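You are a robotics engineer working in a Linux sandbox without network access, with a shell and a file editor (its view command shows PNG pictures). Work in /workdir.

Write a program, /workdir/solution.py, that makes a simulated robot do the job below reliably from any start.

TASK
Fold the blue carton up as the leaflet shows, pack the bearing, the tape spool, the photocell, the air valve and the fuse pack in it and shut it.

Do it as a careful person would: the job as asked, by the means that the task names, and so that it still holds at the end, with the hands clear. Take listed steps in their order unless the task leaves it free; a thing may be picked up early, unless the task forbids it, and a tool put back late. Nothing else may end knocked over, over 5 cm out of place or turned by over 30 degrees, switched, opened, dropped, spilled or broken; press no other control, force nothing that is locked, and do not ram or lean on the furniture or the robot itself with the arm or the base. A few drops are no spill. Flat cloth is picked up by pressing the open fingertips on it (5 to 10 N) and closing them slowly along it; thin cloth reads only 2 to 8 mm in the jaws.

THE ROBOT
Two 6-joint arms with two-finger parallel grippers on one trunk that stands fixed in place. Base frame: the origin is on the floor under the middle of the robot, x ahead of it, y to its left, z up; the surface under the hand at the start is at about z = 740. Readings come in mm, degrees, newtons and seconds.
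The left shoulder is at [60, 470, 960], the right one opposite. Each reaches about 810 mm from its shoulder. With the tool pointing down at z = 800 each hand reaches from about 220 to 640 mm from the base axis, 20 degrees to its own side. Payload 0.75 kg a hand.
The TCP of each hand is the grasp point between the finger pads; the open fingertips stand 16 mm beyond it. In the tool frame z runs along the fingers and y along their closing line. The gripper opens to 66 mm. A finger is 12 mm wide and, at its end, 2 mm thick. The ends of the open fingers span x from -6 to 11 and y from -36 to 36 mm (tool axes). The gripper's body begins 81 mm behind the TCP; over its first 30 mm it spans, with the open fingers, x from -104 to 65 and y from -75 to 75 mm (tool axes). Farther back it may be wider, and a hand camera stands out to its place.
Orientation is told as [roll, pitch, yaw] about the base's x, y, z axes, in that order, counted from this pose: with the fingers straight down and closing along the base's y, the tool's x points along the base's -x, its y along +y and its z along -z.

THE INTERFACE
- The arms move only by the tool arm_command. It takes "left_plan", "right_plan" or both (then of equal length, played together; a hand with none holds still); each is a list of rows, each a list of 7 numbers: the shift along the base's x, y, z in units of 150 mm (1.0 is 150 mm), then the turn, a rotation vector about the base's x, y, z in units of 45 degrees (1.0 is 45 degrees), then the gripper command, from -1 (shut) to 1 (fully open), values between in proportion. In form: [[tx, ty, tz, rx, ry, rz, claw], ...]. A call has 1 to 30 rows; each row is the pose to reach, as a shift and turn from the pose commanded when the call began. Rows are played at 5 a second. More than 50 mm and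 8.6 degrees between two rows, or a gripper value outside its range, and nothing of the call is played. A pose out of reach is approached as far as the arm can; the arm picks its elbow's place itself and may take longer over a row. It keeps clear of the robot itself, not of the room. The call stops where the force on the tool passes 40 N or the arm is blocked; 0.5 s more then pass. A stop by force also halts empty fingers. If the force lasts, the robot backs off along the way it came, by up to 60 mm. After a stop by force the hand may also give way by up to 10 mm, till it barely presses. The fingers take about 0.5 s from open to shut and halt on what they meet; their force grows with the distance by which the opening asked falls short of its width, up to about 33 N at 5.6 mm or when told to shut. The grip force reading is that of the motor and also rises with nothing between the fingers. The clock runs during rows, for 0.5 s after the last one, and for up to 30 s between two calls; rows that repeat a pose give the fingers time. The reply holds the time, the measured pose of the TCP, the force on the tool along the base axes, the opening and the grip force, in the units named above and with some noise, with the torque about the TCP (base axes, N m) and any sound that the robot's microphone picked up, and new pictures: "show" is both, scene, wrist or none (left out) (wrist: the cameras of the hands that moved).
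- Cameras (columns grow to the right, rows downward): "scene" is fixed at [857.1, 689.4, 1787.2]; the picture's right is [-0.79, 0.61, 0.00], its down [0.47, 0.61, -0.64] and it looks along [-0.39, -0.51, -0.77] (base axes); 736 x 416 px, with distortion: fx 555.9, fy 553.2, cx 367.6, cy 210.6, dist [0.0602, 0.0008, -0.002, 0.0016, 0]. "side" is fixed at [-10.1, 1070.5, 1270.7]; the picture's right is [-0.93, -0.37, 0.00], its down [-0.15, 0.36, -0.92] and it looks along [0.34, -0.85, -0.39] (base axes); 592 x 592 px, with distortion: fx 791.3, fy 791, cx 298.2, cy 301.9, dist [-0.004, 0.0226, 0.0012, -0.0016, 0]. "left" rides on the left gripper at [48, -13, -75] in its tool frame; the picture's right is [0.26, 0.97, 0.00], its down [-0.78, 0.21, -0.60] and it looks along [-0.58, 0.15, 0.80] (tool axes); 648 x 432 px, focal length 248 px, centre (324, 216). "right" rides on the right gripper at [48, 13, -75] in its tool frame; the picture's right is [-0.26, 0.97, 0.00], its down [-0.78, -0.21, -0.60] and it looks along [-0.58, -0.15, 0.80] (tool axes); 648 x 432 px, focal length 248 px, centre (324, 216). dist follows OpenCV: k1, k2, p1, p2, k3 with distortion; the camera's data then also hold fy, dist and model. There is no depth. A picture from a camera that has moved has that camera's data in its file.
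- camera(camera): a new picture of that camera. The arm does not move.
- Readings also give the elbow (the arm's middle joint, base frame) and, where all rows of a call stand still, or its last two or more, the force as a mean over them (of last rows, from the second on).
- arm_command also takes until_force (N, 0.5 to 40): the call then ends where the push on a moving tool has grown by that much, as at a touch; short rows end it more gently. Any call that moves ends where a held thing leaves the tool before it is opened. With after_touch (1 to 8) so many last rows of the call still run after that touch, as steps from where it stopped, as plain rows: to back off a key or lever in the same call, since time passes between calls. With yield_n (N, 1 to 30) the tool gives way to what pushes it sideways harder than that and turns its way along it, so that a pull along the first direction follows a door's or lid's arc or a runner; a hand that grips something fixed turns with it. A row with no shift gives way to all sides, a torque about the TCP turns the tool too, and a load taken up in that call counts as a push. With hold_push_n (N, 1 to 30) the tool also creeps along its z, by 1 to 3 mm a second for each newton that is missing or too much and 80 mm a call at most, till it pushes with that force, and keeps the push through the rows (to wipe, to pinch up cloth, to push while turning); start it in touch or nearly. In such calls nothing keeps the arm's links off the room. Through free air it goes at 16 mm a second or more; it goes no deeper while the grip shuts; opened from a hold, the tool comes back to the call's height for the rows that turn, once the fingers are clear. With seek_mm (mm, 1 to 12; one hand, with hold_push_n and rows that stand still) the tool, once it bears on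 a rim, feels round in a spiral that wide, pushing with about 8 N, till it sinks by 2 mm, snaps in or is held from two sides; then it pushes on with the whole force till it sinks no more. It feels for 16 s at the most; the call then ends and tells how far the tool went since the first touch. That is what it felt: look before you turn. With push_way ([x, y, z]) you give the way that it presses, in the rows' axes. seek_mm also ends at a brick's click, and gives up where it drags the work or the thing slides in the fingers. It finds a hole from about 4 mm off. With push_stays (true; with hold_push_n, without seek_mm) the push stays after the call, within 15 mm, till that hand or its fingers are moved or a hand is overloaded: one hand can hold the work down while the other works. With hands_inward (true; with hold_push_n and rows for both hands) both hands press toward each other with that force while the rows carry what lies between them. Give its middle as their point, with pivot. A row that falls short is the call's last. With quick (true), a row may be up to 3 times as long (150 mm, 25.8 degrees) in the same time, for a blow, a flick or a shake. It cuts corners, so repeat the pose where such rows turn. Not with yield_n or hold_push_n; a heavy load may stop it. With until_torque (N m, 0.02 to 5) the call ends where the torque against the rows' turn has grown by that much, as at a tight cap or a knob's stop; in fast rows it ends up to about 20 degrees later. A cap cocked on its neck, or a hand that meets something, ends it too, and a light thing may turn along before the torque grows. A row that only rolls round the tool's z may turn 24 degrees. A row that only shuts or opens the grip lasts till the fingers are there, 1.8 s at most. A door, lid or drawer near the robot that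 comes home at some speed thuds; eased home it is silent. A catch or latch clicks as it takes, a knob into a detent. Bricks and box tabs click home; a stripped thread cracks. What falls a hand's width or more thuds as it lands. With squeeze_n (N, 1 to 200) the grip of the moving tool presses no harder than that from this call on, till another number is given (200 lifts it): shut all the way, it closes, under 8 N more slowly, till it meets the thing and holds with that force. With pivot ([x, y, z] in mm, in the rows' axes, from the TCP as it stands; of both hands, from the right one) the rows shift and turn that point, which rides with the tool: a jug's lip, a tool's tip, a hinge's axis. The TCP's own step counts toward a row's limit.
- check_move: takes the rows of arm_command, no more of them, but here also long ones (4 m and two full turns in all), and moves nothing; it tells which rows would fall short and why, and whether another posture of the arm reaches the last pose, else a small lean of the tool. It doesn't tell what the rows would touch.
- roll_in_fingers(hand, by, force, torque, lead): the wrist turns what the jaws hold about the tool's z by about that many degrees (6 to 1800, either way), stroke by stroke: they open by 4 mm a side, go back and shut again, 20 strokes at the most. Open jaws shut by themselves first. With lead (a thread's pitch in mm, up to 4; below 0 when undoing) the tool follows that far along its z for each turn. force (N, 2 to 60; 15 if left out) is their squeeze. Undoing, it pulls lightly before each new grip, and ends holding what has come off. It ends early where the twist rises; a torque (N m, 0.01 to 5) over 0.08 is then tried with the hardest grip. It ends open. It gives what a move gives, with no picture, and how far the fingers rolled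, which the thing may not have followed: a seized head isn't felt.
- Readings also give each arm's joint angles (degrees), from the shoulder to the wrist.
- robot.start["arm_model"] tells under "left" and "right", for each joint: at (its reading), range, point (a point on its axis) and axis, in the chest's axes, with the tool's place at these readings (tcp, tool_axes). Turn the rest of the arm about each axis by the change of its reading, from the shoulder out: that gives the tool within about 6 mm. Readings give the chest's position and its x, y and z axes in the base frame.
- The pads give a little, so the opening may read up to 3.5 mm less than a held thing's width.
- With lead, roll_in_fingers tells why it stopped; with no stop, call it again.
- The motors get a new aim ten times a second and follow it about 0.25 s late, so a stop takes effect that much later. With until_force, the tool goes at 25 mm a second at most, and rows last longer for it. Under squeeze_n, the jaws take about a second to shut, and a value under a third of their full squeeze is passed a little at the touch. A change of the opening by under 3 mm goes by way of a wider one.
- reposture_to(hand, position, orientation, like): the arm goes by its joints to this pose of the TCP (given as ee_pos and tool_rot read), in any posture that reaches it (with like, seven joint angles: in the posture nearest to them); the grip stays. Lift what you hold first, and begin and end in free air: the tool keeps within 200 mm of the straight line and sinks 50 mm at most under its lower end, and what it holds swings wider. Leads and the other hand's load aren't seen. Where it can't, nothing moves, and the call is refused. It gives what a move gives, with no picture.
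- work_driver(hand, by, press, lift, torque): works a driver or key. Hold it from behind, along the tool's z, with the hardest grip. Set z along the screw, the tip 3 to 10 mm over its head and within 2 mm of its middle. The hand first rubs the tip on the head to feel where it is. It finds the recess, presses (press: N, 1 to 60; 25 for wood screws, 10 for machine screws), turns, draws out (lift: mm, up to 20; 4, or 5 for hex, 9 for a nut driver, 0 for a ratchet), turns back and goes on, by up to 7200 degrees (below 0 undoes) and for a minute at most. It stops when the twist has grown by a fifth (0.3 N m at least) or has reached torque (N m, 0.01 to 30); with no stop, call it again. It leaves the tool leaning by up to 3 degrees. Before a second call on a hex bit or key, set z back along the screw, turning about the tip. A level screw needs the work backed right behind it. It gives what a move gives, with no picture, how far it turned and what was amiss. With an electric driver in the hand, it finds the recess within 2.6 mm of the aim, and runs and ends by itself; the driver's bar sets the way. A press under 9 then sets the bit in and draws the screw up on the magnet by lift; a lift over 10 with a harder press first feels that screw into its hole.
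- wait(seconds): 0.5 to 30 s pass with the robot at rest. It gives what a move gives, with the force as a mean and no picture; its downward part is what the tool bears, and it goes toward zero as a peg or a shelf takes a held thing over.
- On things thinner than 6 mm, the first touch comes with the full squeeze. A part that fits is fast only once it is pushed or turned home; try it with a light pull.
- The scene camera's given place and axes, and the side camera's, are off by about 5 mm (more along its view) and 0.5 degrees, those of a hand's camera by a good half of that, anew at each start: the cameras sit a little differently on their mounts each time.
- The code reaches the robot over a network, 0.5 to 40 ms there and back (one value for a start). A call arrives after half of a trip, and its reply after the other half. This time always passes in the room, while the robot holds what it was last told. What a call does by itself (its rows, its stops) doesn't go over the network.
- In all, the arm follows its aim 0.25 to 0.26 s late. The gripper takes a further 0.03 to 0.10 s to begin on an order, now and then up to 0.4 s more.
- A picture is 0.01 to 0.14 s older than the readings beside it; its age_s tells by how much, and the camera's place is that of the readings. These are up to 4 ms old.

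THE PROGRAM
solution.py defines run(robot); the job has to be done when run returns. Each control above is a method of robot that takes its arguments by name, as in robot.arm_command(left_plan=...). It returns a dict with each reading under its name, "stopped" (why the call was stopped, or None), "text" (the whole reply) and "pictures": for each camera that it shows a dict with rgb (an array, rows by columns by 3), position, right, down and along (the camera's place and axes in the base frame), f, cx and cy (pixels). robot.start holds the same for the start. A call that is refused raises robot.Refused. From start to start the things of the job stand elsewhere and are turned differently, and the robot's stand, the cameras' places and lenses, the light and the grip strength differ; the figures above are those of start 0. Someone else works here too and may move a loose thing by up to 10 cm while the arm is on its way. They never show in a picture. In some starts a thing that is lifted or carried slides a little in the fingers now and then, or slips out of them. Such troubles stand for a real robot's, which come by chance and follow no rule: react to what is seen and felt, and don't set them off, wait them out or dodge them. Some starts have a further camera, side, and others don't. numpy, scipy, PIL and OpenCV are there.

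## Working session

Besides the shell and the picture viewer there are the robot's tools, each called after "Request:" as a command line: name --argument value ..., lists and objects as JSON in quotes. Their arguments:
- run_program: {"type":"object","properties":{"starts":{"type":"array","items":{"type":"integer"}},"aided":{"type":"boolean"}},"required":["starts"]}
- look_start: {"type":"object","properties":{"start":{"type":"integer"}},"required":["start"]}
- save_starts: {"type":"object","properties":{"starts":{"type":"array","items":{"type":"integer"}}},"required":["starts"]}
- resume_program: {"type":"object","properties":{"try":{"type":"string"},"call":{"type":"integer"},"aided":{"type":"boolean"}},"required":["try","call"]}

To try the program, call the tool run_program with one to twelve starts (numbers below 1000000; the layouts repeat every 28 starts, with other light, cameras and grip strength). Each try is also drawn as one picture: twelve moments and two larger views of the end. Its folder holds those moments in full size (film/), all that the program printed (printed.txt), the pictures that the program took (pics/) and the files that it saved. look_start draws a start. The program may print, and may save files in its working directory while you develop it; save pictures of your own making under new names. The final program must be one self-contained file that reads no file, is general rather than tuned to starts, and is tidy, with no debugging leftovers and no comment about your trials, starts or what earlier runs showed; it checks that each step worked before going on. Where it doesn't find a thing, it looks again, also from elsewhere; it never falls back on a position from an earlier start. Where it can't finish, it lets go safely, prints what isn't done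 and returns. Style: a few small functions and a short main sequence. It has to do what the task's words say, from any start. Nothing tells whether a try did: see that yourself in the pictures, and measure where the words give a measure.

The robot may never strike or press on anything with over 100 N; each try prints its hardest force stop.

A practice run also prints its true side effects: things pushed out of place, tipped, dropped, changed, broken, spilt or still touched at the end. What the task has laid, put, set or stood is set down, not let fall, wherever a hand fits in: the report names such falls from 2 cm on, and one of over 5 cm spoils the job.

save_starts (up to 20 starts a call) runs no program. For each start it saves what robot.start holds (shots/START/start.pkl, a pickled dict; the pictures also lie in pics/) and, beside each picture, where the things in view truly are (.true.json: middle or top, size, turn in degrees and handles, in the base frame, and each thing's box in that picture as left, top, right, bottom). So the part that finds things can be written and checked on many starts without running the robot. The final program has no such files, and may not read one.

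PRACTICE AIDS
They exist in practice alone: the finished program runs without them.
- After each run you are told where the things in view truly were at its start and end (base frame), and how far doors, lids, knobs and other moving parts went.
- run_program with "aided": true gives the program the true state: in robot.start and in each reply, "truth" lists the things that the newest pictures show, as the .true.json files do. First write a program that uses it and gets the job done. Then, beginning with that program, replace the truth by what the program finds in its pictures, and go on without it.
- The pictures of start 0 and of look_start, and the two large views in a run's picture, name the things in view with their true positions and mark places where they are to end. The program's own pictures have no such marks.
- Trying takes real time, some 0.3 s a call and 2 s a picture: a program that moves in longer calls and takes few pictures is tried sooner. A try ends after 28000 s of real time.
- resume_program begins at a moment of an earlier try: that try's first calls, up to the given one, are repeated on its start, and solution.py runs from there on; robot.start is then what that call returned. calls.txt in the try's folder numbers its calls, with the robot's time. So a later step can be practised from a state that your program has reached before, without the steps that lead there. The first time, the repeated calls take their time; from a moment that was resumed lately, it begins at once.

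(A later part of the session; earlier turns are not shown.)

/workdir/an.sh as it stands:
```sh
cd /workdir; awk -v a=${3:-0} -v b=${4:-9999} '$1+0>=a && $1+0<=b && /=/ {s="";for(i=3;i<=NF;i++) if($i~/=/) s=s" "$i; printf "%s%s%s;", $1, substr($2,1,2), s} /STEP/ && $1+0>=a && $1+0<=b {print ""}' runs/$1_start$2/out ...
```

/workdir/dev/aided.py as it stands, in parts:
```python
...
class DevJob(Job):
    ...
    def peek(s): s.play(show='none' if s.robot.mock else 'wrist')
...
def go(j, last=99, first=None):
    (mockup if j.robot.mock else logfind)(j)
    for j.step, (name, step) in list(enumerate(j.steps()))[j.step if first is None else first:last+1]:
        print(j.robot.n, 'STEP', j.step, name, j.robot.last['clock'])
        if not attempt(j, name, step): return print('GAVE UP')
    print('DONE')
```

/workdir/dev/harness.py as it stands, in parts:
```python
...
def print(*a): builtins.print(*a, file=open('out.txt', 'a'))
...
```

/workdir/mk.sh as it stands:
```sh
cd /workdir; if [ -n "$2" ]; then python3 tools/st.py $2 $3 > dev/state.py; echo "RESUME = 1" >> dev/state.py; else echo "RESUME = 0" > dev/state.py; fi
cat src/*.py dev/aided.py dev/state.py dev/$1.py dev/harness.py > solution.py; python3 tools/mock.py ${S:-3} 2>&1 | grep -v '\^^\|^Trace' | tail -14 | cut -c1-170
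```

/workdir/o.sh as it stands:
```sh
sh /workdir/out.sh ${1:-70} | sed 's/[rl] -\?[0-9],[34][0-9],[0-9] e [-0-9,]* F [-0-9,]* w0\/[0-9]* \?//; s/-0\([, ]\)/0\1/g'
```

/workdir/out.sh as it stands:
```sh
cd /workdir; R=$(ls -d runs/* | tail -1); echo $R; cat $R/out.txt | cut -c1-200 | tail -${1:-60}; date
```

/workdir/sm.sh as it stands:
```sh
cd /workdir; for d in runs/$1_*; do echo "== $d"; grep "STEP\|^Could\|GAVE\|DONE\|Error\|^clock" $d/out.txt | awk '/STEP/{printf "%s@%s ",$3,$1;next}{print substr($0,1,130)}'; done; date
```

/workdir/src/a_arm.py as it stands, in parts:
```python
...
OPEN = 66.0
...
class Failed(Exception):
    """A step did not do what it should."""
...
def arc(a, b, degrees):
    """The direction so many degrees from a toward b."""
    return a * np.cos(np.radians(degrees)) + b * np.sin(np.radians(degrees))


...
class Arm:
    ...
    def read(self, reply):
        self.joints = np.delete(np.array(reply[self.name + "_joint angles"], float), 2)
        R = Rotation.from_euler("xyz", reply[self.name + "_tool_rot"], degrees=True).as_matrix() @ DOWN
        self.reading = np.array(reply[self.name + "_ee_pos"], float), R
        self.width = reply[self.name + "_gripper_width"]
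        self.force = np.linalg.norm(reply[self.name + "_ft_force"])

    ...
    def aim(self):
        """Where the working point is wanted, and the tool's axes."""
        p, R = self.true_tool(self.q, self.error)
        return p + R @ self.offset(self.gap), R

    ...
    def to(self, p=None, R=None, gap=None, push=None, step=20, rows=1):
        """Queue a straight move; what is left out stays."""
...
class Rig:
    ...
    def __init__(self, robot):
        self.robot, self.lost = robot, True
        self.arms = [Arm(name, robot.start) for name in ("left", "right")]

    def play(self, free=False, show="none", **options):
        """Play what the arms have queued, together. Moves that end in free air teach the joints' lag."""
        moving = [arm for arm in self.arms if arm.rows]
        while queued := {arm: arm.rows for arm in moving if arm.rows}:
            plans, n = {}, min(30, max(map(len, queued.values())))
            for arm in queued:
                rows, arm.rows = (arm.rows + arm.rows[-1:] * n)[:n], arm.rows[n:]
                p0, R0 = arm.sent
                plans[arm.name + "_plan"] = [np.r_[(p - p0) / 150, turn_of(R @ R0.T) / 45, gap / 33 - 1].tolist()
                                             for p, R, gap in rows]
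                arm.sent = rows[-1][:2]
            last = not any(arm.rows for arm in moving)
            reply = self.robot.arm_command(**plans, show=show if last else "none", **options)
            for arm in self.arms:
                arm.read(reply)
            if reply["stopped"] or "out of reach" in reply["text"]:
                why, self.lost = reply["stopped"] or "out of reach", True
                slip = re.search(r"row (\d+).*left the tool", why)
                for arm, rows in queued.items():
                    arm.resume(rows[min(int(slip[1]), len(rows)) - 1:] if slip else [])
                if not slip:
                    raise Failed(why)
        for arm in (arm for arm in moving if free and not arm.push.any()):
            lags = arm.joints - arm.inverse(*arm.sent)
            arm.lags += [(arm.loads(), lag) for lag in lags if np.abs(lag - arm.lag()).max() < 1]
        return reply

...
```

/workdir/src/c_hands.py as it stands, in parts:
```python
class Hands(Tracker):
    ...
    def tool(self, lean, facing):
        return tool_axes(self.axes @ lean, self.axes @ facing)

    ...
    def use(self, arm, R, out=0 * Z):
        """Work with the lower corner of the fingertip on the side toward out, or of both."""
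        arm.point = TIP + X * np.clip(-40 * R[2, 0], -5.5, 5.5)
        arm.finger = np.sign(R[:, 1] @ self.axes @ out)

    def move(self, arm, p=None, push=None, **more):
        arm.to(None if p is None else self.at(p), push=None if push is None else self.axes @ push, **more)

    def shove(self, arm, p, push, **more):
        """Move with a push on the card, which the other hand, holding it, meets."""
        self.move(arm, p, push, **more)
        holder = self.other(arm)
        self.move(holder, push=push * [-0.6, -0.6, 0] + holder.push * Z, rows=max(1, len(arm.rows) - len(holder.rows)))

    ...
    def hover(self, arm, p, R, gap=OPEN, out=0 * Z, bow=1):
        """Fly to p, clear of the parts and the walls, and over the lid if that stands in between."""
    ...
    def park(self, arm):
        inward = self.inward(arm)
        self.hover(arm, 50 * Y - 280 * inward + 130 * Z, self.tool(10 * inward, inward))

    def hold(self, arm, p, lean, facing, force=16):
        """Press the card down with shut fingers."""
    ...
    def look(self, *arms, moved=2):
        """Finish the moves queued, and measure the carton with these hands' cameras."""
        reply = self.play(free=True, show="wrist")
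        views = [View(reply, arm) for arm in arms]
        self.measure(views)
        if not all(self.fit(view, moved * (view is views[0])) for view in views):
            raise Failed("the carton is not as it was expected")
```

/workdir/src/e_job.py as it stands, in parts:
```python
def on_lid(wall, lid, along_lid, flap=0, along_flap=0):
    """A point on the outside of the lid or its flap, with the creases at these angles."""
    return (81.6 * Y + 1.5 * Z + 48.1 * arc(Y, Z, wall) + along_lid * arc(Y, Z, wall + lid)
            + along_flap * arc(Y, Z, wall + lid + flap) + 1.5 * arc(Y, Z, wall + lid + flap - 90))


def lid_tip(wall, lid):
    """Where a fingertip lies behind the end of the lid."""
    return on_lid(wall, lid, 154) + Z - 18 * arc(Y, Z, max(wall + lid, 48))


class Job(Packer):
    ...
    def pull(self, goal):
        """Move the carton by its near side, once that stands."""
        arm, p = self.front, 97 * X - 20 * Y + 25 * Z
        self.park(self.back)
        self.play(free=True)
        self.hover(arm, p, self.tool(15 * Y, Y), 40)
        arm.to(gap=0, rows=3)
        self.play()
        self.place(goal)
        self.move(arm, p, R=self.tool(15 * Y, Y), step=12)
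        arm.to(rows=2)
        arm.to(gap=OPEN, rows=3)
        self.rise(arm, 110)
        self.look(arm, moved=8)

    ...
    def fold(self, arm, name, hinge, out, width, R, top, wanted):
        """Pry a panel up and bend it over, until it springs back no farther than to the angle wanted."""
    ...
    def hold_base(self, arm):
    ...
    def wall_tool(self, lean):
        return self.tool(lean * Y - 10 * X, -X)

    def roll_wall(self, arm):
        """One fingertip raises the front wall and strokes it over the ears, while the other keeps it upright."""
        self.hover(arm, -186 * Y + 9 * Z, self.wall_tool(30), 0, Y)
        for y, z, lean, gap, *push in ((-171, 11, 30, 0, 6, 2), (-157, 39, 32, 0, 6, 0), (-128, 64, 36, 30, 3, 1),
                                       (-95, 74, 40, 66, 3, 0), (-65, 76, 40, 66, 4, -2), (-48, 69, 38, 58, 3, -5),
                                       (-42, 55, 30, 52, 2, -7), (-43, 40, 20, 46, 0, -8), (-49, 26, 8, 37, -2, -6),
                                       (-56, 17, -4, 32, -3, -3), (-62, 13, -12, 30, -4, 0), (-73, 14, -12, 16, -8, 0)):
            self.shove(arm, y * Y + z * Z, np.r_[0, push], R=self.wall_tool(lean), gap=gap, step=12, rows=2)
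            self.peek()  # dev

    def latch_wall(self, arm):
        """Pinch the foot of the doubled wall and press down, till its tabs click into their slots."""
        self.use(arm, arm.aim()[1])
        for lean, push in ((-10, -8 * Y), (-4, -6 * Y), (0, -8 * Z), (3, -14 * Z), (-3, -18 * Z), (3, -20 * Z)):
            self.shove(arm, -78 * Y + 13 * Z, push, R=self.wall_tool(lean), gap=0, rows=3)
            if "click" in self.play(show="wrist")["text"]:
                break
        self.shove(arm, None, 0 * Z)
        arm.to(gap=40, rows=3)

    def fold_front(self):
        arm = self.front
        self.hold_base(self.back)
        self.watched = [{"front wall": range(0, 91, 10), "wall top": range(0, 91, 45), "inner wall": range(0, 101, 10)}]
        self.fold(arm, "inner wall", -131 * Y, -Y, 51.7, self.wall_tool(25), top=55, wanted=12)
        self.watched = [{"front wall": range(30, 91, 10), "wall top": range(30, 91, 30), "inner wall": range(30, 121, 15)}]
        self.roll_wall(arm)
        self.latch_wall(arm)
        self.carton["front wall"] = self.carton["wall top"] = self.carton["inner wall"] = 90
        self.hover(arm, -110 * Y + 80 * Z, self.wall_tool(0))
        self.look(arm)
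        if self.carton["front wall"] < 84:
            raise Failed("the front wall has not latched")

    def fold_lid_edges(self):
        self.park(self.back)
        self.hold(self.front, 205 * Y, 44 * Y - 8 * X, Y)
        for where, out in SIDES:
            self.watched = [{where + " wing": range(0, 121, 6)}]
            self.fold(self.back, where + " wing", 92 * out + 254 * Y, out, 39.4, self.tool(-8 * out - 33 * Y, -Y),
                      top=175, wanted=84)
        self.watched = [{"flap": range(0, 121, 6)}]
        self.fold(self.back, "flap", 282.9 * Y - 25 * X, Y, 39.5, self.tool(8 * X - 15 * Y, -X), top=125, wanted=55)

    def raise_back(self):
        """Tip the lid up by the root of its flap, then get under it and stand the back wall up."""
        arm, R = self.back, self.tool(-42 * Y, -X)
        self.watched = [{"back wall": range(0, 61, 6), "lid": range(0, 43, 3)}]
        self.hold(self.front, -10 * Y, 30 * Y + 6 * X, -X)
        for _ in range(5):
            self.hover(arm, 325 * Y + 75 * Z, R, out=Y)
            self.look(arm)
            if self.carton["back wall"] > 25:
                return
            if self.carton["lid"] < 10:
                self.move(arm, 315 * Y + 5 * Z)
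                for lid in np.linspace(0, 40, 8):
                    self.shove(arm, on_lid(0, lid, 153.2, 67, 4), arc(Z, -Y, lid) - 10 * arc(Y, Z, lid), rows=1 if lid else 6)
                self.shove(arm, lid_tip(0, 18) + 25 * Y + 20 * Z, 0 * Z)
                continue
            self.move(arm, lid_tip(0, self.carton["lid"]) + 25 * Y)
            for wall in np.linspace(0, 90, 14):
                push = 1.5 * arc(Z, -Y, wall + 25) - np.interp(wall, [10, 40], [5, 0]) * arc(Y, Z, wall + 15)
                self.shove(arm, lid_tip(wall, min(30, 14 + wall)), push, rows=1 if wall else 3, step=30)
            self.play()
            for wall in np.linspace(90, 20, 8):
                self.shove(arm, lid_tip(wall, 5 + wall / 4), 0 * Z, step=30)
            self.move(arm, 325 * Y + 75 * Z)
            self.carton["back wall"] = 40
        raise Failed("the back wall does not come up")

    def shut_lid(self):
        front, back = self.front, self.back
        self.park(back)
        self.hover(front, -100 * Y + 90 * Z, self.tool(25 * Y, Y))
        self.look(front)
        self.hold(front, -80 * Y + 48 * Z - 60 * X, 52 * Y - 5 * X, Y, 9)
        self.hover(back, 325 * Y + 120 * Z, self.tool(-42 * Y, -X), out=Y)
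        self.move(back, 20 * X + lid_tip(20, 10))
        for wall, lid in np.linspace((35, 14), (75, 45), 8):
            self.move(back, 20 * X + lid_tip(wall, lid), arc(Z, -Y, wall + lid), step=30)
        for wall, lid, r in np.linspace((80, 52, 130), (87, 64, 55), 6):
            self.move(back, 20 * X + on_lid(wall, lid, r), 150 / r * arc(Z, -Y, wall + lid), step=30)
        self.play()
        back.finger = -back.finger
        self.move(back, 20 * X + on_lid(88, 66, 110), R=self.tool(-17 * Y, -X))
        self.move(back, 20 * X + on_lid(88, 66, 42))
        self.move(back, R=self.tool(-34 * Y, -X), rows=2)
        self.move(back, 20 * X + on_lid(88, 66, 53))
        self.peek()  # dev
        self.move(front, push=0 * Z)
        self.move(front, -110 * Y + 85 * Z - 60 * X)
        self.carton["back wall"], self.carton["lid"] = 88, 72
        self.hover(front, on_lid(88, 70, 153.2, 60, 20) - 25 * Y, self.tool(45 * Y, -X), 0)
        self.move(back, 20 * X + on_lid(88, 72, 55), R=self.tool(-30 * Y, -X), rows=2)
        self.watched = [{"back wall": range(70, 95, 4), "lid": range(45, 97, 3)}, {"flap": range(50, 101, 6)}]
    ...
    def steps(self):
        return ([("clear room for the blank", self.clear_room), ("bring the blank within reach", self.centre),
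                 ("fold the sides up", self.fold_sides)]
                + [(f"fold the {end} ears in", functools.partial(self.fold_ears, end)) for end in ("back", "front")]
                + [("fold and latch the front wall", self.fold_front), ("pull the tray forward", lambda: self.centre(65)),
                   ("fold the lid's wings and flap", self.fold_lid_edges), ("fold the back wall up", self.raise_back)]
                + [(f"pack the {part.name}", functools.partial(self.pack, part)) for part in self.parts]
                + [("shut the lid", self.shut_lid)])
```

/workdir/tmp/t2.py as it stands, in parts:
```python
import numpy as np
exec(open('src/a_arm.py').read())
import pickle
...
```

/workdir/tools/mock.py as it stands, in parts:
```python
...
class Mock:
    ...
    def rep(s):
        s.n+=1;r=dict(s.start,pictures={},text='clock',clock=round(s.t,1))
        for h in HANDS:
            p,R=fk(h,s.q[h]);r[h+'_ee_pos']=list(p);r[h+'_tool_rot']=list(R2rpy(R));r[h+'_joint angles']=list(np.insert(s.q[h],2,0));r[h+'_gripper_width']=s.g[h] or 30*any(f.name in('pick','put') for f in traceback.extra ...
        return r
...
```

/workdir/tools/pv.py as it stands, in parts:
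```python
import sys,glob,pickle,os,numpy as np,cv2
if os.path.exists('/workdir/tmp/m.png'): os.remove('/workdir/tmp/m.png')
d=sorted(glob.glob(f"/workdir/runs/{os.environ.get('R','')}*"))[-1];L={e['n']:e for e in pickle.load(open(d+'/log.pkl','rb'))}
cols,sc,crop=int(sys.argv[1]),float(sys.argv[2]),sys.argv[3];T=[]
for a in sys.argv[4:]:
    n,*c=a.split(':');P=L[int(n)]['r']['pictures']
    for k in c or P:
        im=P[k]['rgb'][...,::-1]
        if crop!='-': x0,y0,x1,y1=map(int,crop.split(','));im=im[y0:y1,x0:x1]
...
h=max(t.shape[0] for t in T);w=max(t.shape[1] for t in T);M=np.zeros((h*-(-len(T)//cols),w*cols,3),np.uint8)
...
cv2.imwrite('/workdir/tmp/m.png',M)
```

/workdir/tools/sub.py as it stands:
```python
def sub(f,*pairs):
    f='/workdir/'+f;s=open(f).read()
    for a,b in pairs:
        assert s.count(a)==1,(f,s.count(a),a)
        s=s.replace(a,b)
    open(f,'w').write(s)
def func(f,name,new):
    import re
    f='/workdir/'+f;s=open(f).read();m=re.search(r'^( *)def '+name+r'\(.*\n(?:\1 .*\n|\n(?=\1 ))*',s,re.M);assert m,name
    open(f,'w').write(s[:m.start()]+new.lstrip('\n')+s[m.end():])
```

View /workdir/runs/065_start3/film.png

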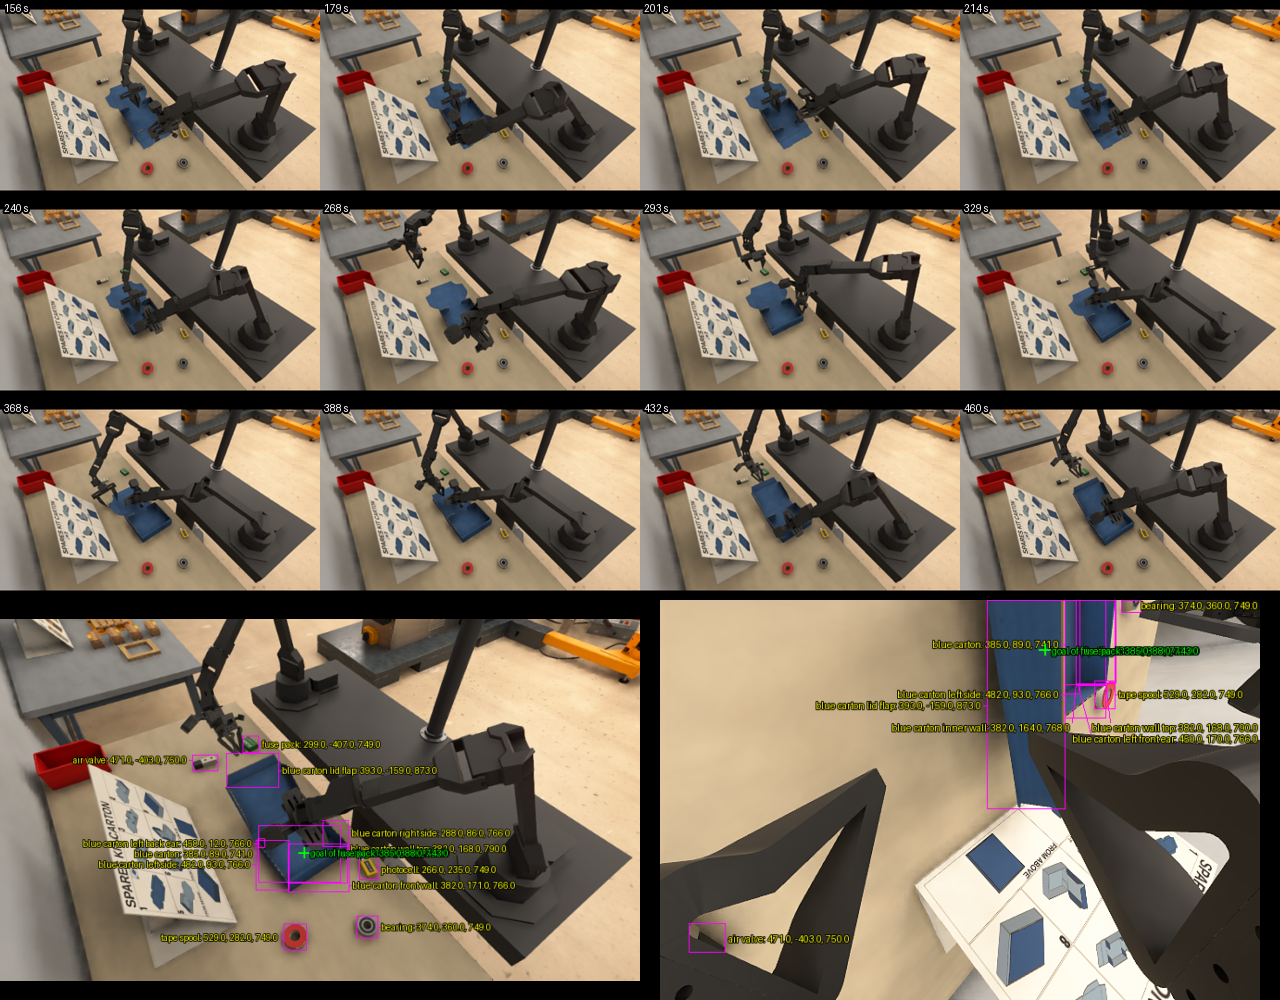

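```bash
cd /workdir && sed -n 169,220p dev/old_job.py; for f in f5 f8 f9; do echo "#### $f"; cat dev/$f.py; done; for r in 045 046; do echo == $r; cut -c1-170 runs/${r}_start3/out.txt | tail -22; done
```

```text
    def lid_tip(self, wall, lid, depth=18):
        return (81.6 * Y + 2.5 * Z + 48.1 * arc(Y, Z, wall) + 154 * arc(Y, Z, wall + lid) + 1.5 * arc(Y, Z, wall + lid - 90)
                - depth * arc(Y, Z, max(wall + lid, 48)))
#### f5
def main(j):
    F, B = j.front, j.back
    j.look(); j.rise(B, 100); j.hover(B, 330*Y+100*Z, j.tool(-5*Y, -Y), OPEN)
    j.hover(F, -78*Y+75*Z, j.tool(0*X, -X), 30); j.move(F, -78*Y+25*Z); F.to(gap=0, rows=3); j.play()
    j.place(390, 75, 180); j.move(F, -78*Y+25*Z, R=j.tool(0*X, -X), step=12); F.to(rows=2); F.to(gap=30, rows=3); j.rise(F, 100); j.play(); j.look()
    j.hold(F, 205*Y, 40*Y-8*X, Y)
    for out in (X, -X):
        j.pry(B, 92*out+250*Y, out, 39.4, j.tool(-8*out-42*Y, -Y), torque=200)
        j.sweep(B, 92*out+250*Y, out, 38, 15, 180, 3, 200)
    j.look()
    R = j.tool(-15*Y+8*X, -X)
    j.pry(B, 282.9*Y-40*X, Y, 39.5, R, torque=200)
    j.sweep(B, 282.9*Y-40*X, Y, 38, 15, 180, 3, 200)
    j.rise(F, 120)
    j.hold(F, -10*Y, 20*Y-10*X, -X)
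    j.look()
    j.robot.camera(camera='side')
    j.pry(B, 81.6*Y, Y, 203, R, 32, 8, 250)
    j.shove(B, j.lid_tip(8, 0)+25*Y+20*Z, 0*Z, R=j.tool(-42*Y, -X)); j.shove(B, j.lid_tip(8, 0)+20*Y, 0*Z); j.peek()
    for w in np.linspace(8, 90, 14):
        j.shove(B, j.lid_tip(w, min(8, w-8)), 1.5*arc(Z,-Y,w)-np.interp(w,[30,60],[6,0])*arc(Y,Z,w), rows=3 if w == 8 else 1, step=30)
    j.peek()
    j.robot.camera(camera='side')
#### f8
def lidp(w, l, r, f=0, s=0):
    return 81.6*Y+1.5*Z+48.1*arc(Y,Z,w)+r*arc(Y,Z,w+l)+s*arc(Y,Z,w+l+f)+1.5*arc(Y,Z,w+l+f-90)
def raise_lid(j):
    F, B = j.front, j.back
    j.shove(B, 335*Y-40*X+40*Z, 0*Z); j.rise(B); j.play()
    j.hover(B, 140*X+250*Y+70*Z, j.tool(-8*X-42*Y, -Y), OPEN, X)
    for top in (45, 175): j.fold(B, 92*X+250*Y, X, 39.4, j.tool(-8*X-42*Y, -Y), top)
    R = j.tool(-15*Y+8*X, -X)
    j.rise(B); j.hover(B, 335*Y-40*X+70*Z, R, OPEN, Y)
    j.fold(B, 282.9*Y-40*X, Y, 39.5, R, 125)
    j.rise(F, 120)
    j.hold(F, -10*Y, 20*Y-10*X, -X, 17)
    j.look()
    j.robot.camera(camera='side')
def main(j):
    raise_lid(j)
#### f9
def lidp(w, l, r, f=0, s=0):
    return 81.6*Y+1.5*Z+48.1*arc(Y,Z,w)+r*arc(Y,Z,w+l)+s*arc(Y,Z,w+l+f)+1.5*arc(Y,Z,w+l+f-90)
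def up(j):
    F, B = j.front, j.back
    j.move(F, R=j.tool(30*Y+6*X, -X)); j.play(); R = j.tool(-42*Y, -X)
    j.hover(B, 315*Y+70*Z, R, OPEN, Y)
    j.move(B, 305*Y+5*Z)
    j.shove(B, lidp(0,0,153.2,67,4), -10*Y, rows=4); j.peek()
    for l in np.linspace(0,40,8):
        j.shove(B, lidp(0,l,153.2,67,4), -10*arc(Y,Z,l)+arc(Z,-Y,l), step=30)
    j.peek()
    j.shove(B, j.lid_tip(0, 18)+25*Y+20*Z, 0*Z); j.shove(B, j.lid_tip(0, 14)+20*Y, 0*Z); j.peek()
    for w in np.linspace(0, 90, 14):
        j.shove(B, j.lid_tip(w, min(30, 14+w)), 1.5*arc(Z,-Y,w+25)-np.interp(w,[10,40],[5,0])*arc(Y,Z,w+15), rows=3 if w == 0 else 1, step=30)
    j.peek()
    j.robot.camera(camera='side')
    for w in np.linspace(90, 20, 8):
        j.shove(B, j.lid_tip(w, 14+(w-35)/4), 0*Z, step=30)
    j.peek()
    j.robot.camera(camera='side')
def close(j):
    F, B = j.front, j.back
    j.move(B, j.lid_tip(20, 10)+20*X); j.play()
    j.rise(F, 100); j.hold(F, -80*Y+48*Z-60*X, 52*Y-5*X, Y, 9)
    for w, l in np.linspace((35,14),(75,45),8): j.move(B, 20*X+j.lid_tip(w, l), 1*arc(Z,-Y,w+l), step=30)
    for w, l, r in np.linspace((80,52,130),(87,64,55),6): j.move(B, 20*X+lidp(w, l, r), 150/r*arc(Z,-Y,w+l), step=30)
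    j.peek()
    B.finger = -B.finger
    j.move(B, 20*X+lidp(88, 66, 110), R=j.tool(-17*Y, -X))
    j.move(B, 20*X+lidp(88, 66, 42)); j.peek()
    j.move(B, R=j.tool(-34*Y, -X), rows=2); j.move(B, 20*X+lidp(88, 66, 56)); j.peek(); j.look()
    j.move(F, push=0*Z); j.move(F, -110*Y+85*Z-60*X); j.play()
    j.hover(F, lidp(88,70,153.2,60,20)-25*Y, j.tool(45*Y, -X), 0)
    j.move(B, 20*X+lidp(88, 72, 58), R=j.tool(-30*Y, -X), rows=2); j.peek(); j.look()
    for f in range(60, 111, 10): j.move(F, lidp(88,72,153.2,f,20), (f-60)/6*arc(Y,Z,250+f))
    j.peek(); j.robot.camera(camera='side')
    for l in range(74, 83, 2):
        j.move(F, lidp(88,l,153.2,182-l,20)); j.move(B, 20*X+lidp(88, l, 58), R=j.tool((l-102)*Y, -X))
    j.peek(); j.robot.camera(camera='side')
    j.move(F, -95*Y+70*Z, 0*Z, rows=3); j.peek()
    j.move(B, 20*X+lidp(90, 91, 58), -10*Z, R=j.tool(-15*Y, -X), rows=4); j.peek(); j.look()
    j.move(F, -95*Y+95*Z); j.move(F, -55*Y+95*Z); j.move(F, -55*Y+50*Z, -8*Z); j.peek()
    j.rise(B, 120); j.peek(); j.look()
    j.rise(F, 120); j.peek(); j.robot.wait(seconds=5)
    j.robot.camera(camera='side'); j.robot.camera(camera='scene')
def main(j):
    close(j)
== 045
129 up r 2,246,104 e 2,-2,0 F -0,7,-2 w66/0 l -1,-10,5 e -1,0,1 F 2,-7,22 w0/26 [389, 75, 741, -179, 0] lf=96 l=40
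130 up r 0,289,24 e 0,1,-0 F 3,2,3 w66/0 l -1,-10,5 e -1,0,1 F 4,-3,22 w0/26 lf=67 l=14
131 up r 2,13,168 e 2,-2,-1 F 9,10,-1 w66/0 l -1,-10,5 e -1,0,1 F 6,-5,23 w0/25 l=38 bw=85 lbe=89
133 up r 1,247,81 e 1,-1,-1 F -2,-0,3 w66/0 l -1,-9,5 e -1,1,1 F 3,-4,22 w0/26 l=14 lbe=84
135 close r 21,248,81 e 1,-1,-0 F -7,-4,-4 w66/0
136 hover l -59,-80,118 e 1,-0,0 F 3,-2,2 w0/25
137 hold l -60,-79,53 e 0,1,1 F 4,-3,12 w0/26
138 close r 23,33,78 e 3,-4,0 F 6,7,4 w0/23 l=64 bw=89
140 close r 25,28,92 e 5,-6,17 F 0,2,13 w66/0 [390, 76, 741, -179, 0] l=53 bw=91
142 close r 24,30,90 e 3,-5,15 F 10,13,11 w62/0 [391, 77, 741, -179, 0] iw=100
143 close l -60,-110,86 e -0,-0,1 F -6,3,-6 w0/25
144 hover l 1,-101,95 e 1,-0,-0 F 5,-1,3 w0/26
145 close r 21,25,85 e 1,-7,15 F 7,8,16 w61/0 [394, 80, 741, -179, 0] l=58 lbe=90
147 close l 1,-63,79 e 1,-1,-3 F 5,-8,-2 w0/26 [394, 81, 741, -179, 0] lf=94
149 close r 22,20,75 e 2,-10,15 F 7,7,13 w62/2 l 4,-63,57 e 4,6,1 F -3,-2,-0 w0/26 [395, 86, 741, -178, 0] lf=112 l=69
151 close l -2,-95,71 e -2,0,1 F -5,3,-5 w0/26 [396, 86, 741, -178, 0] lf=68
152 close r 21,19,69 e 1,-8,19 F 10,13,24 w61/0 [397, 86, 741, -178, 0] lf=54 l=74
154 close l -15,-82,40 e -15,-27,-10 F 2,-16,5 w0/26 [409, 78, 744, -179, 2] lf=65 fw=91 l=81 rbe=93 lbe=93
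155 close r 23,33,120 e -1,0,-0 F -0,1,-5 w61/0 [404, 62, 741, -180, 0] fw=90 l=60 lf=60 bw=81 rbe=90 llw=95
157 close l 8,-78,122 e -1,1,2 F 0,1,-4 w0/26 [404, 60, 741, -180, 0]
159 close [404, 64, 741, 179, 0]
clock 330.8
== 046
135 close r 21,248,81 e 1,-1,-0 F -7,-4,-4 w66/0
136 hover l -58,-80,119 e 2,-0,1 F 4,-2,3 w0/26
137 hold l -60,-79,53 e -0,1,1 F 5,-2,12 w0/25
138 close r 24,33,82 e 4,-4,4 F -8,-9,-1 w66/0 l=59 bw=90
139 close r 25,41,72 e 5,-5,3 F -8,-10,-0 w66/0 bw=85 l=72 lf=62 rbe=89
140 close r 23,36,73 e 3,2,-2 F 9,12,6 w66/0 bw=91 l=64 lbe=90
142 close l -62,-110,86 e -2,0,1 F -6,2,-4 w0/26
143 hover l 2,-102,96 e 2,-1,-0 F 5,-2,2 w0/26
144 close r 21,29,71 e 1,-1,-0 F 7,8,4 w66/0 [390, 81, 741, -179, 0] l=68
146 close l 2,-58,83 e 2,4,2 F 4,-7,3 w0/26 lf=123
148 close r 18,28,62 e -2,1,1 F 8,12,6 w66/0 l 2,-64,58 e 2,5,2 F -2,-4,2 w0/26 [393, 84, 741, -179, 0] l=79
150 close l -1,-95,71 e -1,-0,1 F -6,3,-5 w0/26 lf=96
151 close r 18,26,49 e -2,2,-1 F 7,12,15 w66/0 [392, 84, 741, -179, 0] l=92 lf=88 lbe=93
152 look rbe=90
153 close l 3,-57,47 e 3,-2,-3 F 4,-6,10 w0/26 [392, 85, 741, -179, 0]
154 close r 23,26,121 e 0,-0,1 F -1,0,-5 w66/0 [393, 85, 741, -179, 0] lf=86 l=94 bw=89
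156 close l 1,-53,123 e -0,1,3 F -3,2,-4 w0/26 [392, 85, 741, -179, 0] bw=88 lbe=89
clock 330.2
```

```bash
cd /workdir && python3 - <<'E'
import pickle,numpy as np
for d,ns in (('065_start3',range(152,160)),('045_start3',range(129,136))):
  L={e['n']:e for e in pickle.load(open(f'runs/{d}/log.pkl','rb'))}
  for n in ns: print(n,[(t['name'][12:],t.get('now'),t['centre']) for t in L[n]['r'].get('truth',[]) if t['name'][12:] in('lid','back wall','lid flap')])
E
R=065_start3 python3 tools/pv.py 3 0.6 - 152 153 155
```

```text
152 [('lid flap', 66.9, [392.0, -220.0, 760.0])]
153 [('lid flap', 67.0, [393.0, -213.0, 791.0])]
154 [('lid flap', 66.7, [384.0, 85.0, 918.0]), ('lid', 33.5, [386.0, 26.0, 855.0]), ('back wall', 87.7, [387.0, -13.0, 766.0])]
155 [('lid flap', 48.1, [393.0, -202.0, 840.0])]
156 [('lid flap', 52.2, [384.0, 87.0, 923.0]), ('lid', 30.4, [386.0, 28.0, 855.0]), ('back wall', 90.5, [387.0, -12.0, 766.0])]
157 [('lid flap', 46.3, [393.0, -201.0, 842.0])]
158 [('lid flap', 52.2, [384.0, 86.0, 923.0]), ('lid', 30.3, [386.0, 28.0, 855.0]), ('back wall', 90.5, [387.0, -12.0, 766.0])]
159 [('lid flap', 47.6, [394.0, -201.0, 842.0])]
129 [('lid flap', 96.5, [394.0, -157.0, 854.0]), ('lid', 40.1, [393.0, -113.0, 791.0])]
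130 [('lid flap', 67.2, [395.0, -206.0, 797.0]), ('lid', 13.5, [394.0, -129.0, 759.0])]
131 [('lid flap', 67.0, [388.0, 92.0, 914.0]), ('lid', 37.9, [390.0, 31.0, 854.0]), ('back wall', 85.0, [391.0, -9.0, 766.0])]
132 [('lid flap', 67.0, [388.0, 92.0, 914.0]), ('lid', 37.9, [390.0, 31.0, 854.0]), ('back wall', 85.1, [391.0, -8.0, 766.0])]
133 [('lid flap', 66.9, [395.0, -156.0, 885.0]), ('lid', 14.3, [393.0, -106.0, 815.0])]
134 [('lid flap', 66.9, [395.0, -156.0, 885.0]), ('lid', 14.3, [393.0, -106.0, 815.0])]
135 [('lid flap', 66.9, [395.0, -159.0, 882.0]), ('lid', 13.8, [393.0, -107.0, 813.0])]
```

View /workdir/tmp/m.png

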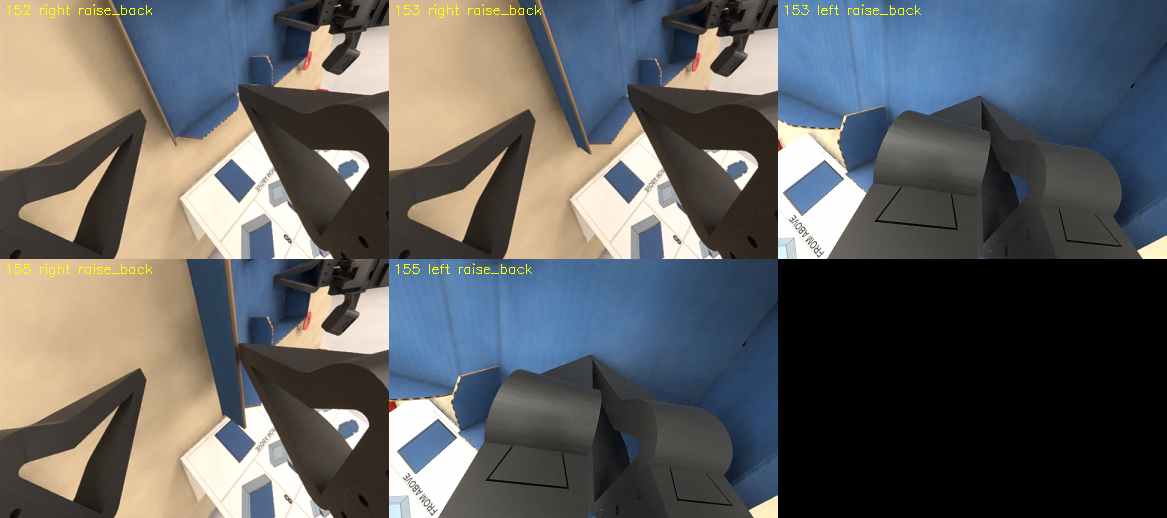

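```bash
cd /workdir && python3 - <<'E'
exec(open('tools/sub.py').read())
sub('src/a_arm.py',('self.robot, self.lost = robot, True','self.robot, self.lost, self.clicks = robot, True, 0'),
('''            for arm in self.arms:
                arm.read(reply)
''','''            self.clicks += reply["text"].count("click")
            for arm in self.arms:
                arm.read(reply)
'''))
func('src/e_job.py','latch_wall','''
    def pinch_wall(self, arm):
        """Pinch the foot of the doubled wall and draw it down, so that its tabs find their slots."""
        self.use(arm, arm.aim()[1])
        for lean, push in ((-10, -8 * Y), (-4, -6 * Y), (3, -10 * Z), (-3, -15 * Z), (0, 0 * Z)):
            self.shove(arm, -78 * Y + 13 * Z, push, R=self.wall_tool(lean), gap=0, rows=4)
        self.peek()  # dev
        arm.to(gap=OPEN, rows=3)
        self.carton["front wall"], self.carton["wall top"], self.carton["inner wall"] = 90, 75, 105
''')
func('src/e_job.py','fold_front','''
    def fold_front(self):
        arm = self.front
        self.hold_base(self.back)
        if self.carton["front wall"] < 20:
            self.watched = [{"front wall": range(0, 61, 10), "wall top": range(0, 61, 6)}]
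            self.fold(arm, "wall top", -131 * Y, -Y, 51.7, self.wall_tool(22), top=55, wanted=11)
        self.watched = [{"front wall": range(0, 91, 10), "wall top": range(15, 76, 20), "inner wall": range(0, 106, 15)}]
        for _ in range(3):
            if self.carton["front wall"] < 80:
                self.roll_wall(arm)
                self.pinch_wall(arm)
            self.hover(arm, -100 * Y + 90 * Z, self.tool(0 * Y, Y))
            self.look(arm)
            if self.carton["front wall"] >= 80:
                return
        raise Failed("the front wall does not stay up")

    def latch_front(self):
        """Press on top of the front wall till its tabs click home."""
        for force in (12, 18, 24, 24):
            if self.clicks >= 2:
                self.watched = []
                return
            self.hold(self.front, -76 * Y + 48 * Z, 0 * Y, Y, force)
            self.hover(self.front, -100 * Y + 90 * Z, self.tool(0 * Y, Y))
            self.look(self.front)
        raise Failed("the tabs do not click")
''')
func('src/e_job.py','raise_back','''
    def raise_back(self):
        """Tip the lid up by the root of its flap, then get under it and stand the back wall up."""
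        arm, R = self.back, self.tool(-45 * Y, -X)
        self.watched = [{"back wall": range(0, 57, 4), "lid": range(0, 16, 3)}]
        self.hold(self.front, -10 * Y, 30 * Y + 6 * X, -X)
        for _ in range(6):
            self.hover(arm, 340 * Y + 75 * Z, R, out=Y)
            self.look(arm)
            slope = self.carton["back wall"] + self.carton["lid"]
            if slope > 28:
                return
            if slope < 9:
                self.move(arm, 315 * Y + 5 * Z)
                for lid in np.linspace(0, 44, 8):
                    self.shove(arm, on_lid(0, lid, 153.2, 67, 4), arc(Z, -Y, lid) - 10 * arc(Y, Z, lid), rows=1 if lid else 6)
                self.shove(arm, lid_tip(0, 18) + 25 * Y + 20 * Z, 0 * Z)
                continue
            self.move(arm, lid_tip(0, slope) + 30 * Y, gap=0)
            for wall in np.linspace(0, 90, 14):
                push = 1.5 * arc(Z, -Y, wall + 25) - np.interp(wall, [10, 40], [5, 0]) * arc(Y, Z, wall + 15)
                self.shove(arm, lid_tip(wall, min(30, slope + wall)), push, rows=1 if wall else 3, step=30)
            self.play()
            for wall in np.linspace(90, 20, 8):
                self.shove(arm, lid_tip(wall, 5 + wall / 4), 0 * Z, step=30)
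            self.move(arm, 340 * Y + 75 * Z)
            self.carton["back wall"], self.carton["lid"] = 30, 13
        raise Failed("the back wall does not come up")
''')
sub('src/e_job.py',('''step=12, rows=2)
            self.peek()  # dev
''','''step=12, rows=2)
'''),('''[("fold and latch the front wall", self.fold_front), ("pull''','''[("fold the front wall over them", self.fold_front), ("latch the front wall", self.latch_front),
                   ("pull'''),
('''        self.hover(back, 325 * Y + 120 * Z, self.tool(-42 * Y, -X), out=Y)''','''        self.hover(back, 325 * Y + 90 * Z, self.tool(-42 * Y, -X), 0, -Y)'''),
('''        back.finger = -back.finger
        self.move(back, 20 * X + on_lid(88, 66, 110), R=self.tool(-17 * Y, -X))
        self.move(back, 20 * X + on_lid(88, 66, 42))
''','''        self.move(back, 20 * X + on_lid(88, 66, 42), R=self.tool(-17 * Y, -X))
        self.move(back, gap=OPEN, rows=5)
'''))
E
cat > dev/i2.py <<'E'
TRIES = 1
def main(j): go(j)
E
sh mk.sh i2 064_start3 78
```

```text
FAILED []the tabs do not click
```

```bash
cd /workdir && sed -i "s/text='clock',/text='clock'+' click'*('latch_front' in tag()),/" tools/mock.py && sh mk.sh i2 064_start3 78
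```

```text
ok 163 calls 262 s
  latch_front.hold hands (0, (6, 6))
  latch_front hands (0, (6, 6))
  fold_lid_edges.fold.sweep.touch right limit (14, [40, 23, 135, 111, 23, -161])
  fold_lid_edges.fold.sweep right limit (15, [40, 22, 135, 110, 23, -160])
  pack.put right limit (12, [58, 65, 38, -18, 68, -117])
```

```bash
cd /workdir && python3 - <<'E'
exec(open('tools/sub.py').read())
sub('src/e_job.py',('''            self.hover(arm, -100 * Y + 90 * Z, self.tool(0 * Y, Y))
            self.look(arm)
''','''            self.look_from_front()
'''),('''            self.hold(self.front, -76 * Y + 48 * Z, 0 * Y, Y, force)
            self.hover(self.front, -100 * Y + 90 * Z, self.tool(0 * Y, Y))
            self.look(self.front)
''','''            self.park(self.back)
            self.look_from_front()
            self.hold(self.front, -76 * Y + 48 * Z, 0 * Y, Y, force)
'''),('''        self.hover(front, -100 * Y + 90 * Z, self.tool(25 * Y, Y))
        self.look(front)
''','''        self.look_from_front()
'''),('''    def fold_front(self):''','''    def look_from_front(self):
        self.hover(self.front, -120 * Y + 90 * Z, self.tool(8 * Y, Y))
        self.look(self.front)

    def fold_front(self):'''))
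E
sh mk.sh i2 064_start3 78
```

```text
ok 163 calls 262 s
  fold_lid_edges.fold.sweep.touch right limit (14, [40, 23, 135, 111, 23, -161])
  fold_lid_edges.fold.sweep right limit (15, [40, 22, 135, 110, 23, -160])
  pack.put right limit (12, [58, 65, 38, -18, 68, -117])
```

Request:
resume_program --try "064_start3" --call 78 --aided true

```text
start 3: the program ran to its end; ended at 396 s after 51 calls; force stops 0; side effects: none; picture: runs/066_start3/film.png
truly, at the start (base frame, mm): blue carton middle [396.0, 20.0, 741.0], turned 173.0 degrees; bearing middle [374.0, 360.0, 749.0], turned -137.0 degrees; blue carton inside top [396.0, 19.0, 743.0], turned 173.0 degrees; tape spool middle [529.0, 282.0, 749.0], turned 66.0 degrees; photocell middle [266.0, 235.0, 749.0], turned -103.0 degrees; air valve middle [468.0, -368.0, 750.0], turned -5.0 degrees; fuse pack middle [299.0, -407.0, 749.0], turned -82.0 degrees; blue carton right front ear middle [291.0, 142.0, 741.0], turned to -0.0 degrees (shut 90.0, open 0.0); blue carton front wall middle [410.0, 125.0, 741.0], turned to -0.0 degrees (shut 90.0, open 0.0); blue carton wall top middle [414.0, 152.0, 741.0], turned to -0.0 degrees (shut 90.0, open 0.0); blue carton inner wall middle [417.0, 179.0, 741.0], turned to 0.0 degrees (shut 90.0, open 0.0); blue carton right side middle [277.0, 36.0, 741.0], turned to 0.0 degrees (shut 90.0, open 0.0); blue carton right lid wing middle [260.0, -173.0, 741.0], turned to 0.0 degrees (shut 90.0, open 0.0); blue carton lid middle [370.0, -184.0, 741.0], turned to 0.0 degrees (shut 90.0, open 0.0); blue carton back wall middle [383.0, -85.0, 741.0], turned to -0.0 degrees (shut 90.0, open 0.0); blue carton right back ear middle [263.0, -68.0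, 741.0], turned to 0.0 degrees (shut 90.0, open 0.0)
truly, at the end (base frame, mm): blue carton middle [397.0, 93.0, 741.0], turned -179.0 degrees; bearing middle [374.0, 360.0, 749.0], turned -137.0 degrees; blue carton inside top [397.0, 92.0, 743.0], turned -179.0 degrees; tape spool middle [529.0, 282.0, 749.0], turned 66.0 degrees; photocell middle [266.0, 235.0, 749.0], turned -103.0 degrees; air valve middle [471.0, -403.0, 750.0], turned -4.0 degrees; fuse pack middle [299.0, -407.0, 749.0], turned -82.0 degrees; blue carton wall top middle [396.0, 172.0, 790.0], turned to 89.3 degrees (shut 90.0, open 0.0); blue carton lid flap middle [402.0, -133.0, 890.0], turned to 65.8 degrees (shut 90.0, open 0.0); blue carton inner wall middle [396.0, 168.0, 766.0], turned to 89.8 degrees (shut 90.0, open 0.0); blue carton front wall middle [396.0, 175.0, 766.0], turned to 89.4 degrees (shut 90.0, open 0.0); blue carton left side middle [494.0, 95.0, 766.0], turned to 89.9 degrees (shut 90.0, open 0.0); blue carton right side middle [301.0, 91.0, 766.0], turned to 91.2 degrees (shut 90.0, open 0.0); blue carton left back ear middle [468.0, 15.0, 766.0], turned to 87.3 degrees (shut 90.0, open 0.0); blue carton left front ear middle [463.0, 173.0, 766.0], turned to 89.6 degrees (shut 90.0, open 0.0); blue carton right back ear middle [330.0, 14.0, 765.0], turned to 89.6 degrees (shut 90.0, open 0.0)
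truly, parts that move: blue carton right front ear turns from 90 (shut) to 0 (open) degrees: -0 at the start, -0 to 90.2 on the way, 89.6 at the end; blue carton front wall turns from 90 (shut) to 0 (open) degrees: -0 at the start, -0 to 90.5 on the way, 89.4 at the end; blue carton wall top turns from 90 (shut) to 0 (open) degrees: -0 at the start, -0 to 98.2 on the way, 89.3 at the end; blue carton inner wall turns from 90 (shut) to 0 (open) degrees: 0 at the start, 0 to 104.5 on the way, 89.8 at the end; blue carton right side turns from 90 (shut) to 0 (open) degrees: 0 at the start, 0 to 91.9 on the way, 91.2 at the end; blue carton right lid wing turns from 90 (shut) to 0 (open) degrees: 0 at the start, 0 to 172 on the way, 89.8 at the end; blue carton lid turns from 90 (shut) to 0 (open) degrees: 0 at the start, -0.1 to 40.2 on the way, 40.2 at the end; blue carton back wall turns from 90 (shut) to 0 (open) degrees: -0 at the start, -0.1 to 31.8 on the way, 31.8 at the end
```

```bash
cd /workdir && sh sm.sh 066; sh o.sh 300 | sed 's/l -\?[0-9]*,\(20[0-9]\|-[0-9]*\),[0-9] e [-0-9,]* F [-0-9,]* w0\/[0-9]* \?//' | cut -c1-130 | awk '/STEP/{s=$3} s!=8' | grep -v " fit \|look_round" | head -90
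```

```text
== runs/066_start3
5@78 6@86 7@89 8@92 9@121 Could not fold the back wall up: the carton is not as it was expected
GAVE UP
clock 395.6
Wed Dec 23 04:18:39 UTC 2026
runs/066_start3
78 STEP 5 fold the front wall over them 227.7
79 fold l 1,-188,72 e 1,1,0 F 6,-4,2 w66/0 iw=1 wt=13
79 FIT l ok (133, 132) pose 404,13,178 err 7,1,0 wob 0,0,0 fw 0/1 wt 1/13
80 touch l -1,-188,1 e -1,1,0 F 4,-2,11 w66/0
81 sweep l 10,-164,4 e 10,19,2 F 4,-6,2 w66/0
82 sweep l 21,-138,37 e 17,15,-7 F 1,-2,-8 w62/1 iw=9 wt=27 fw=25
83 fold l -1,-187,74 e -1,1,2 F 1,0,2 w66/0 iw=3 wt=15 fw=8
83 FIT l ok (140, 139) pose 404,13,178 err 7,1,0 wob 0,0,0 fw 7/8 wt 4/15
84 pinch_wall l 5,-63,26 e  F 2,0,6 w47/2
85 pinch_wall l 0,-77,18 e 0,1,5 F -1,2,5 w8/22 [399, 11, 741, 177, 0] iw=104 fw=90 wt=76 lfe=90 rfe=90
86 look_from_front l -1,-121,90 e -1,-1,0 F 6,-6,1 w66/0 iw=102
86 FIT l ok (232, 199) pose 405,14,177 err 6,3,0 wob 0,0,0 fw 91/90 wt 75/76 iw 105/102
86 STEP 6 latch the front wall 258.3
87 look_from_front r 0,331,131 e 0,1,1 F 0,0,2 w66/0 l -1,-119,90 e -1,1,0 F 5,-4,1 w66/0 [398, 10, 741, 177, 0]
87 FIT l ok (298, 278) pose 405,13,177 err 7,3,0 wob 0,0,0 fw 90/90 wt 75/76 iw 105/102
88 hold l 1,-77,92 e 1,-1,-1 F 5,-6,-1 w0/26
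89 hold l 0,-76,52 e 0,0,0 F 3,-4,18 w0/26
89    !! heard: click, click
89 STEP 7 pull the tray forward 268.6
90 pull r 0,331,130 e 0,1,0 F -1,0,-2 w66/0
91 pull l 98,-18,26 e 1,2,1 F 1,-1,3 w2/33
92 pull l 96,-21,110 e -1,-1,0 F 0,0,-4 w66/0 [393, 71, 741, 179, 0] wt=89 iw=90
92 FIT l ok (286, 281) pose 399,74,180 err 6,3,1 wob 0,0,-0
121 STEP 9 fold the back wall up 362.7
122 hold l -1,-10,46 e -1,0,1 F 0,0,2 w0/26
123 hold 
124 raise_back r 0,340,76 e 0,0,1 F -2,0,3 w66/0 [394, 72, 741, 180, 0]
124 FIT r ok (198, 193) pose 401,74,180 err 7,2,0 wob 0,0,0 bw -7/0 l 11/0
125 raise_back r 0,341,75 e 0,1,0 F 2,0,2 w66/0 [395, 72, 741, -180, 0]
125 FIT r ok (239, 232) pose 402,72,180 err 7,0,0 wob 0,0,0 bw 3/0 l 11/0
126 raise_back r 2,14,170 e 2,-1,1 F 8,8,1 w0/26 
127 raise_back r 0,339,75 e 0,-1,0 F 2,2,0 w66/0 [397, 73, 741, -179, 0] bw=32
127 FIT r BAD (11, 0) pose 402,72,180 err 5,-1,-1 wob 0,0,0 bw 40/32 l 6/40
Could not fold the back wall up: the carton is not as it was expected
128 let_go l 0,-11,118 e 1,0,-2 F 0,1,-5 w66/0
129 let_go r -1,339,120 e 0,-1,0 F 0,1,-5 w66/0
GAVE UP
clock 395.6
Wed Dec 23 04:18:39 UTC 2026
```

```bash
cd /workdir && python3 - <<'E'
exec(open('tools/sub.py').read())
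sub('src/e_job.py',('''            self.hover(arm, 340 * Y + 75 * Z, R, out=Y)
            self.look(arm)
''','''            self.park(arm)
            self.look(arm)
'''),('''            if slope < 9:
''','''            self.hover(arm, 330 * Y + 75 * Z, R, out=Y, bow=0)
            if slope < 9:
'''),('self.move(arm, 340 * Y + 75 * Z)','self.move(arm, 330 * Y + 75 * Z)'))
E
sh mk.sh i2 066_start3 123; sh an.sh 066 3 92 121
```

```text
ok 171 calls 151 s
  pack.put right limit (15, [58, 65, 40, -18, 67, -117])
92pu wt=89 iw=90;
98sw rlw=37;99fo rlw=13;102sw rlw=172;103fo rlw=90;107sw llw=12;111sw llw=172;112fo llw=90;116sw lf=46;117fo lf=20;120sw lf=131;121fo lf=66;
```

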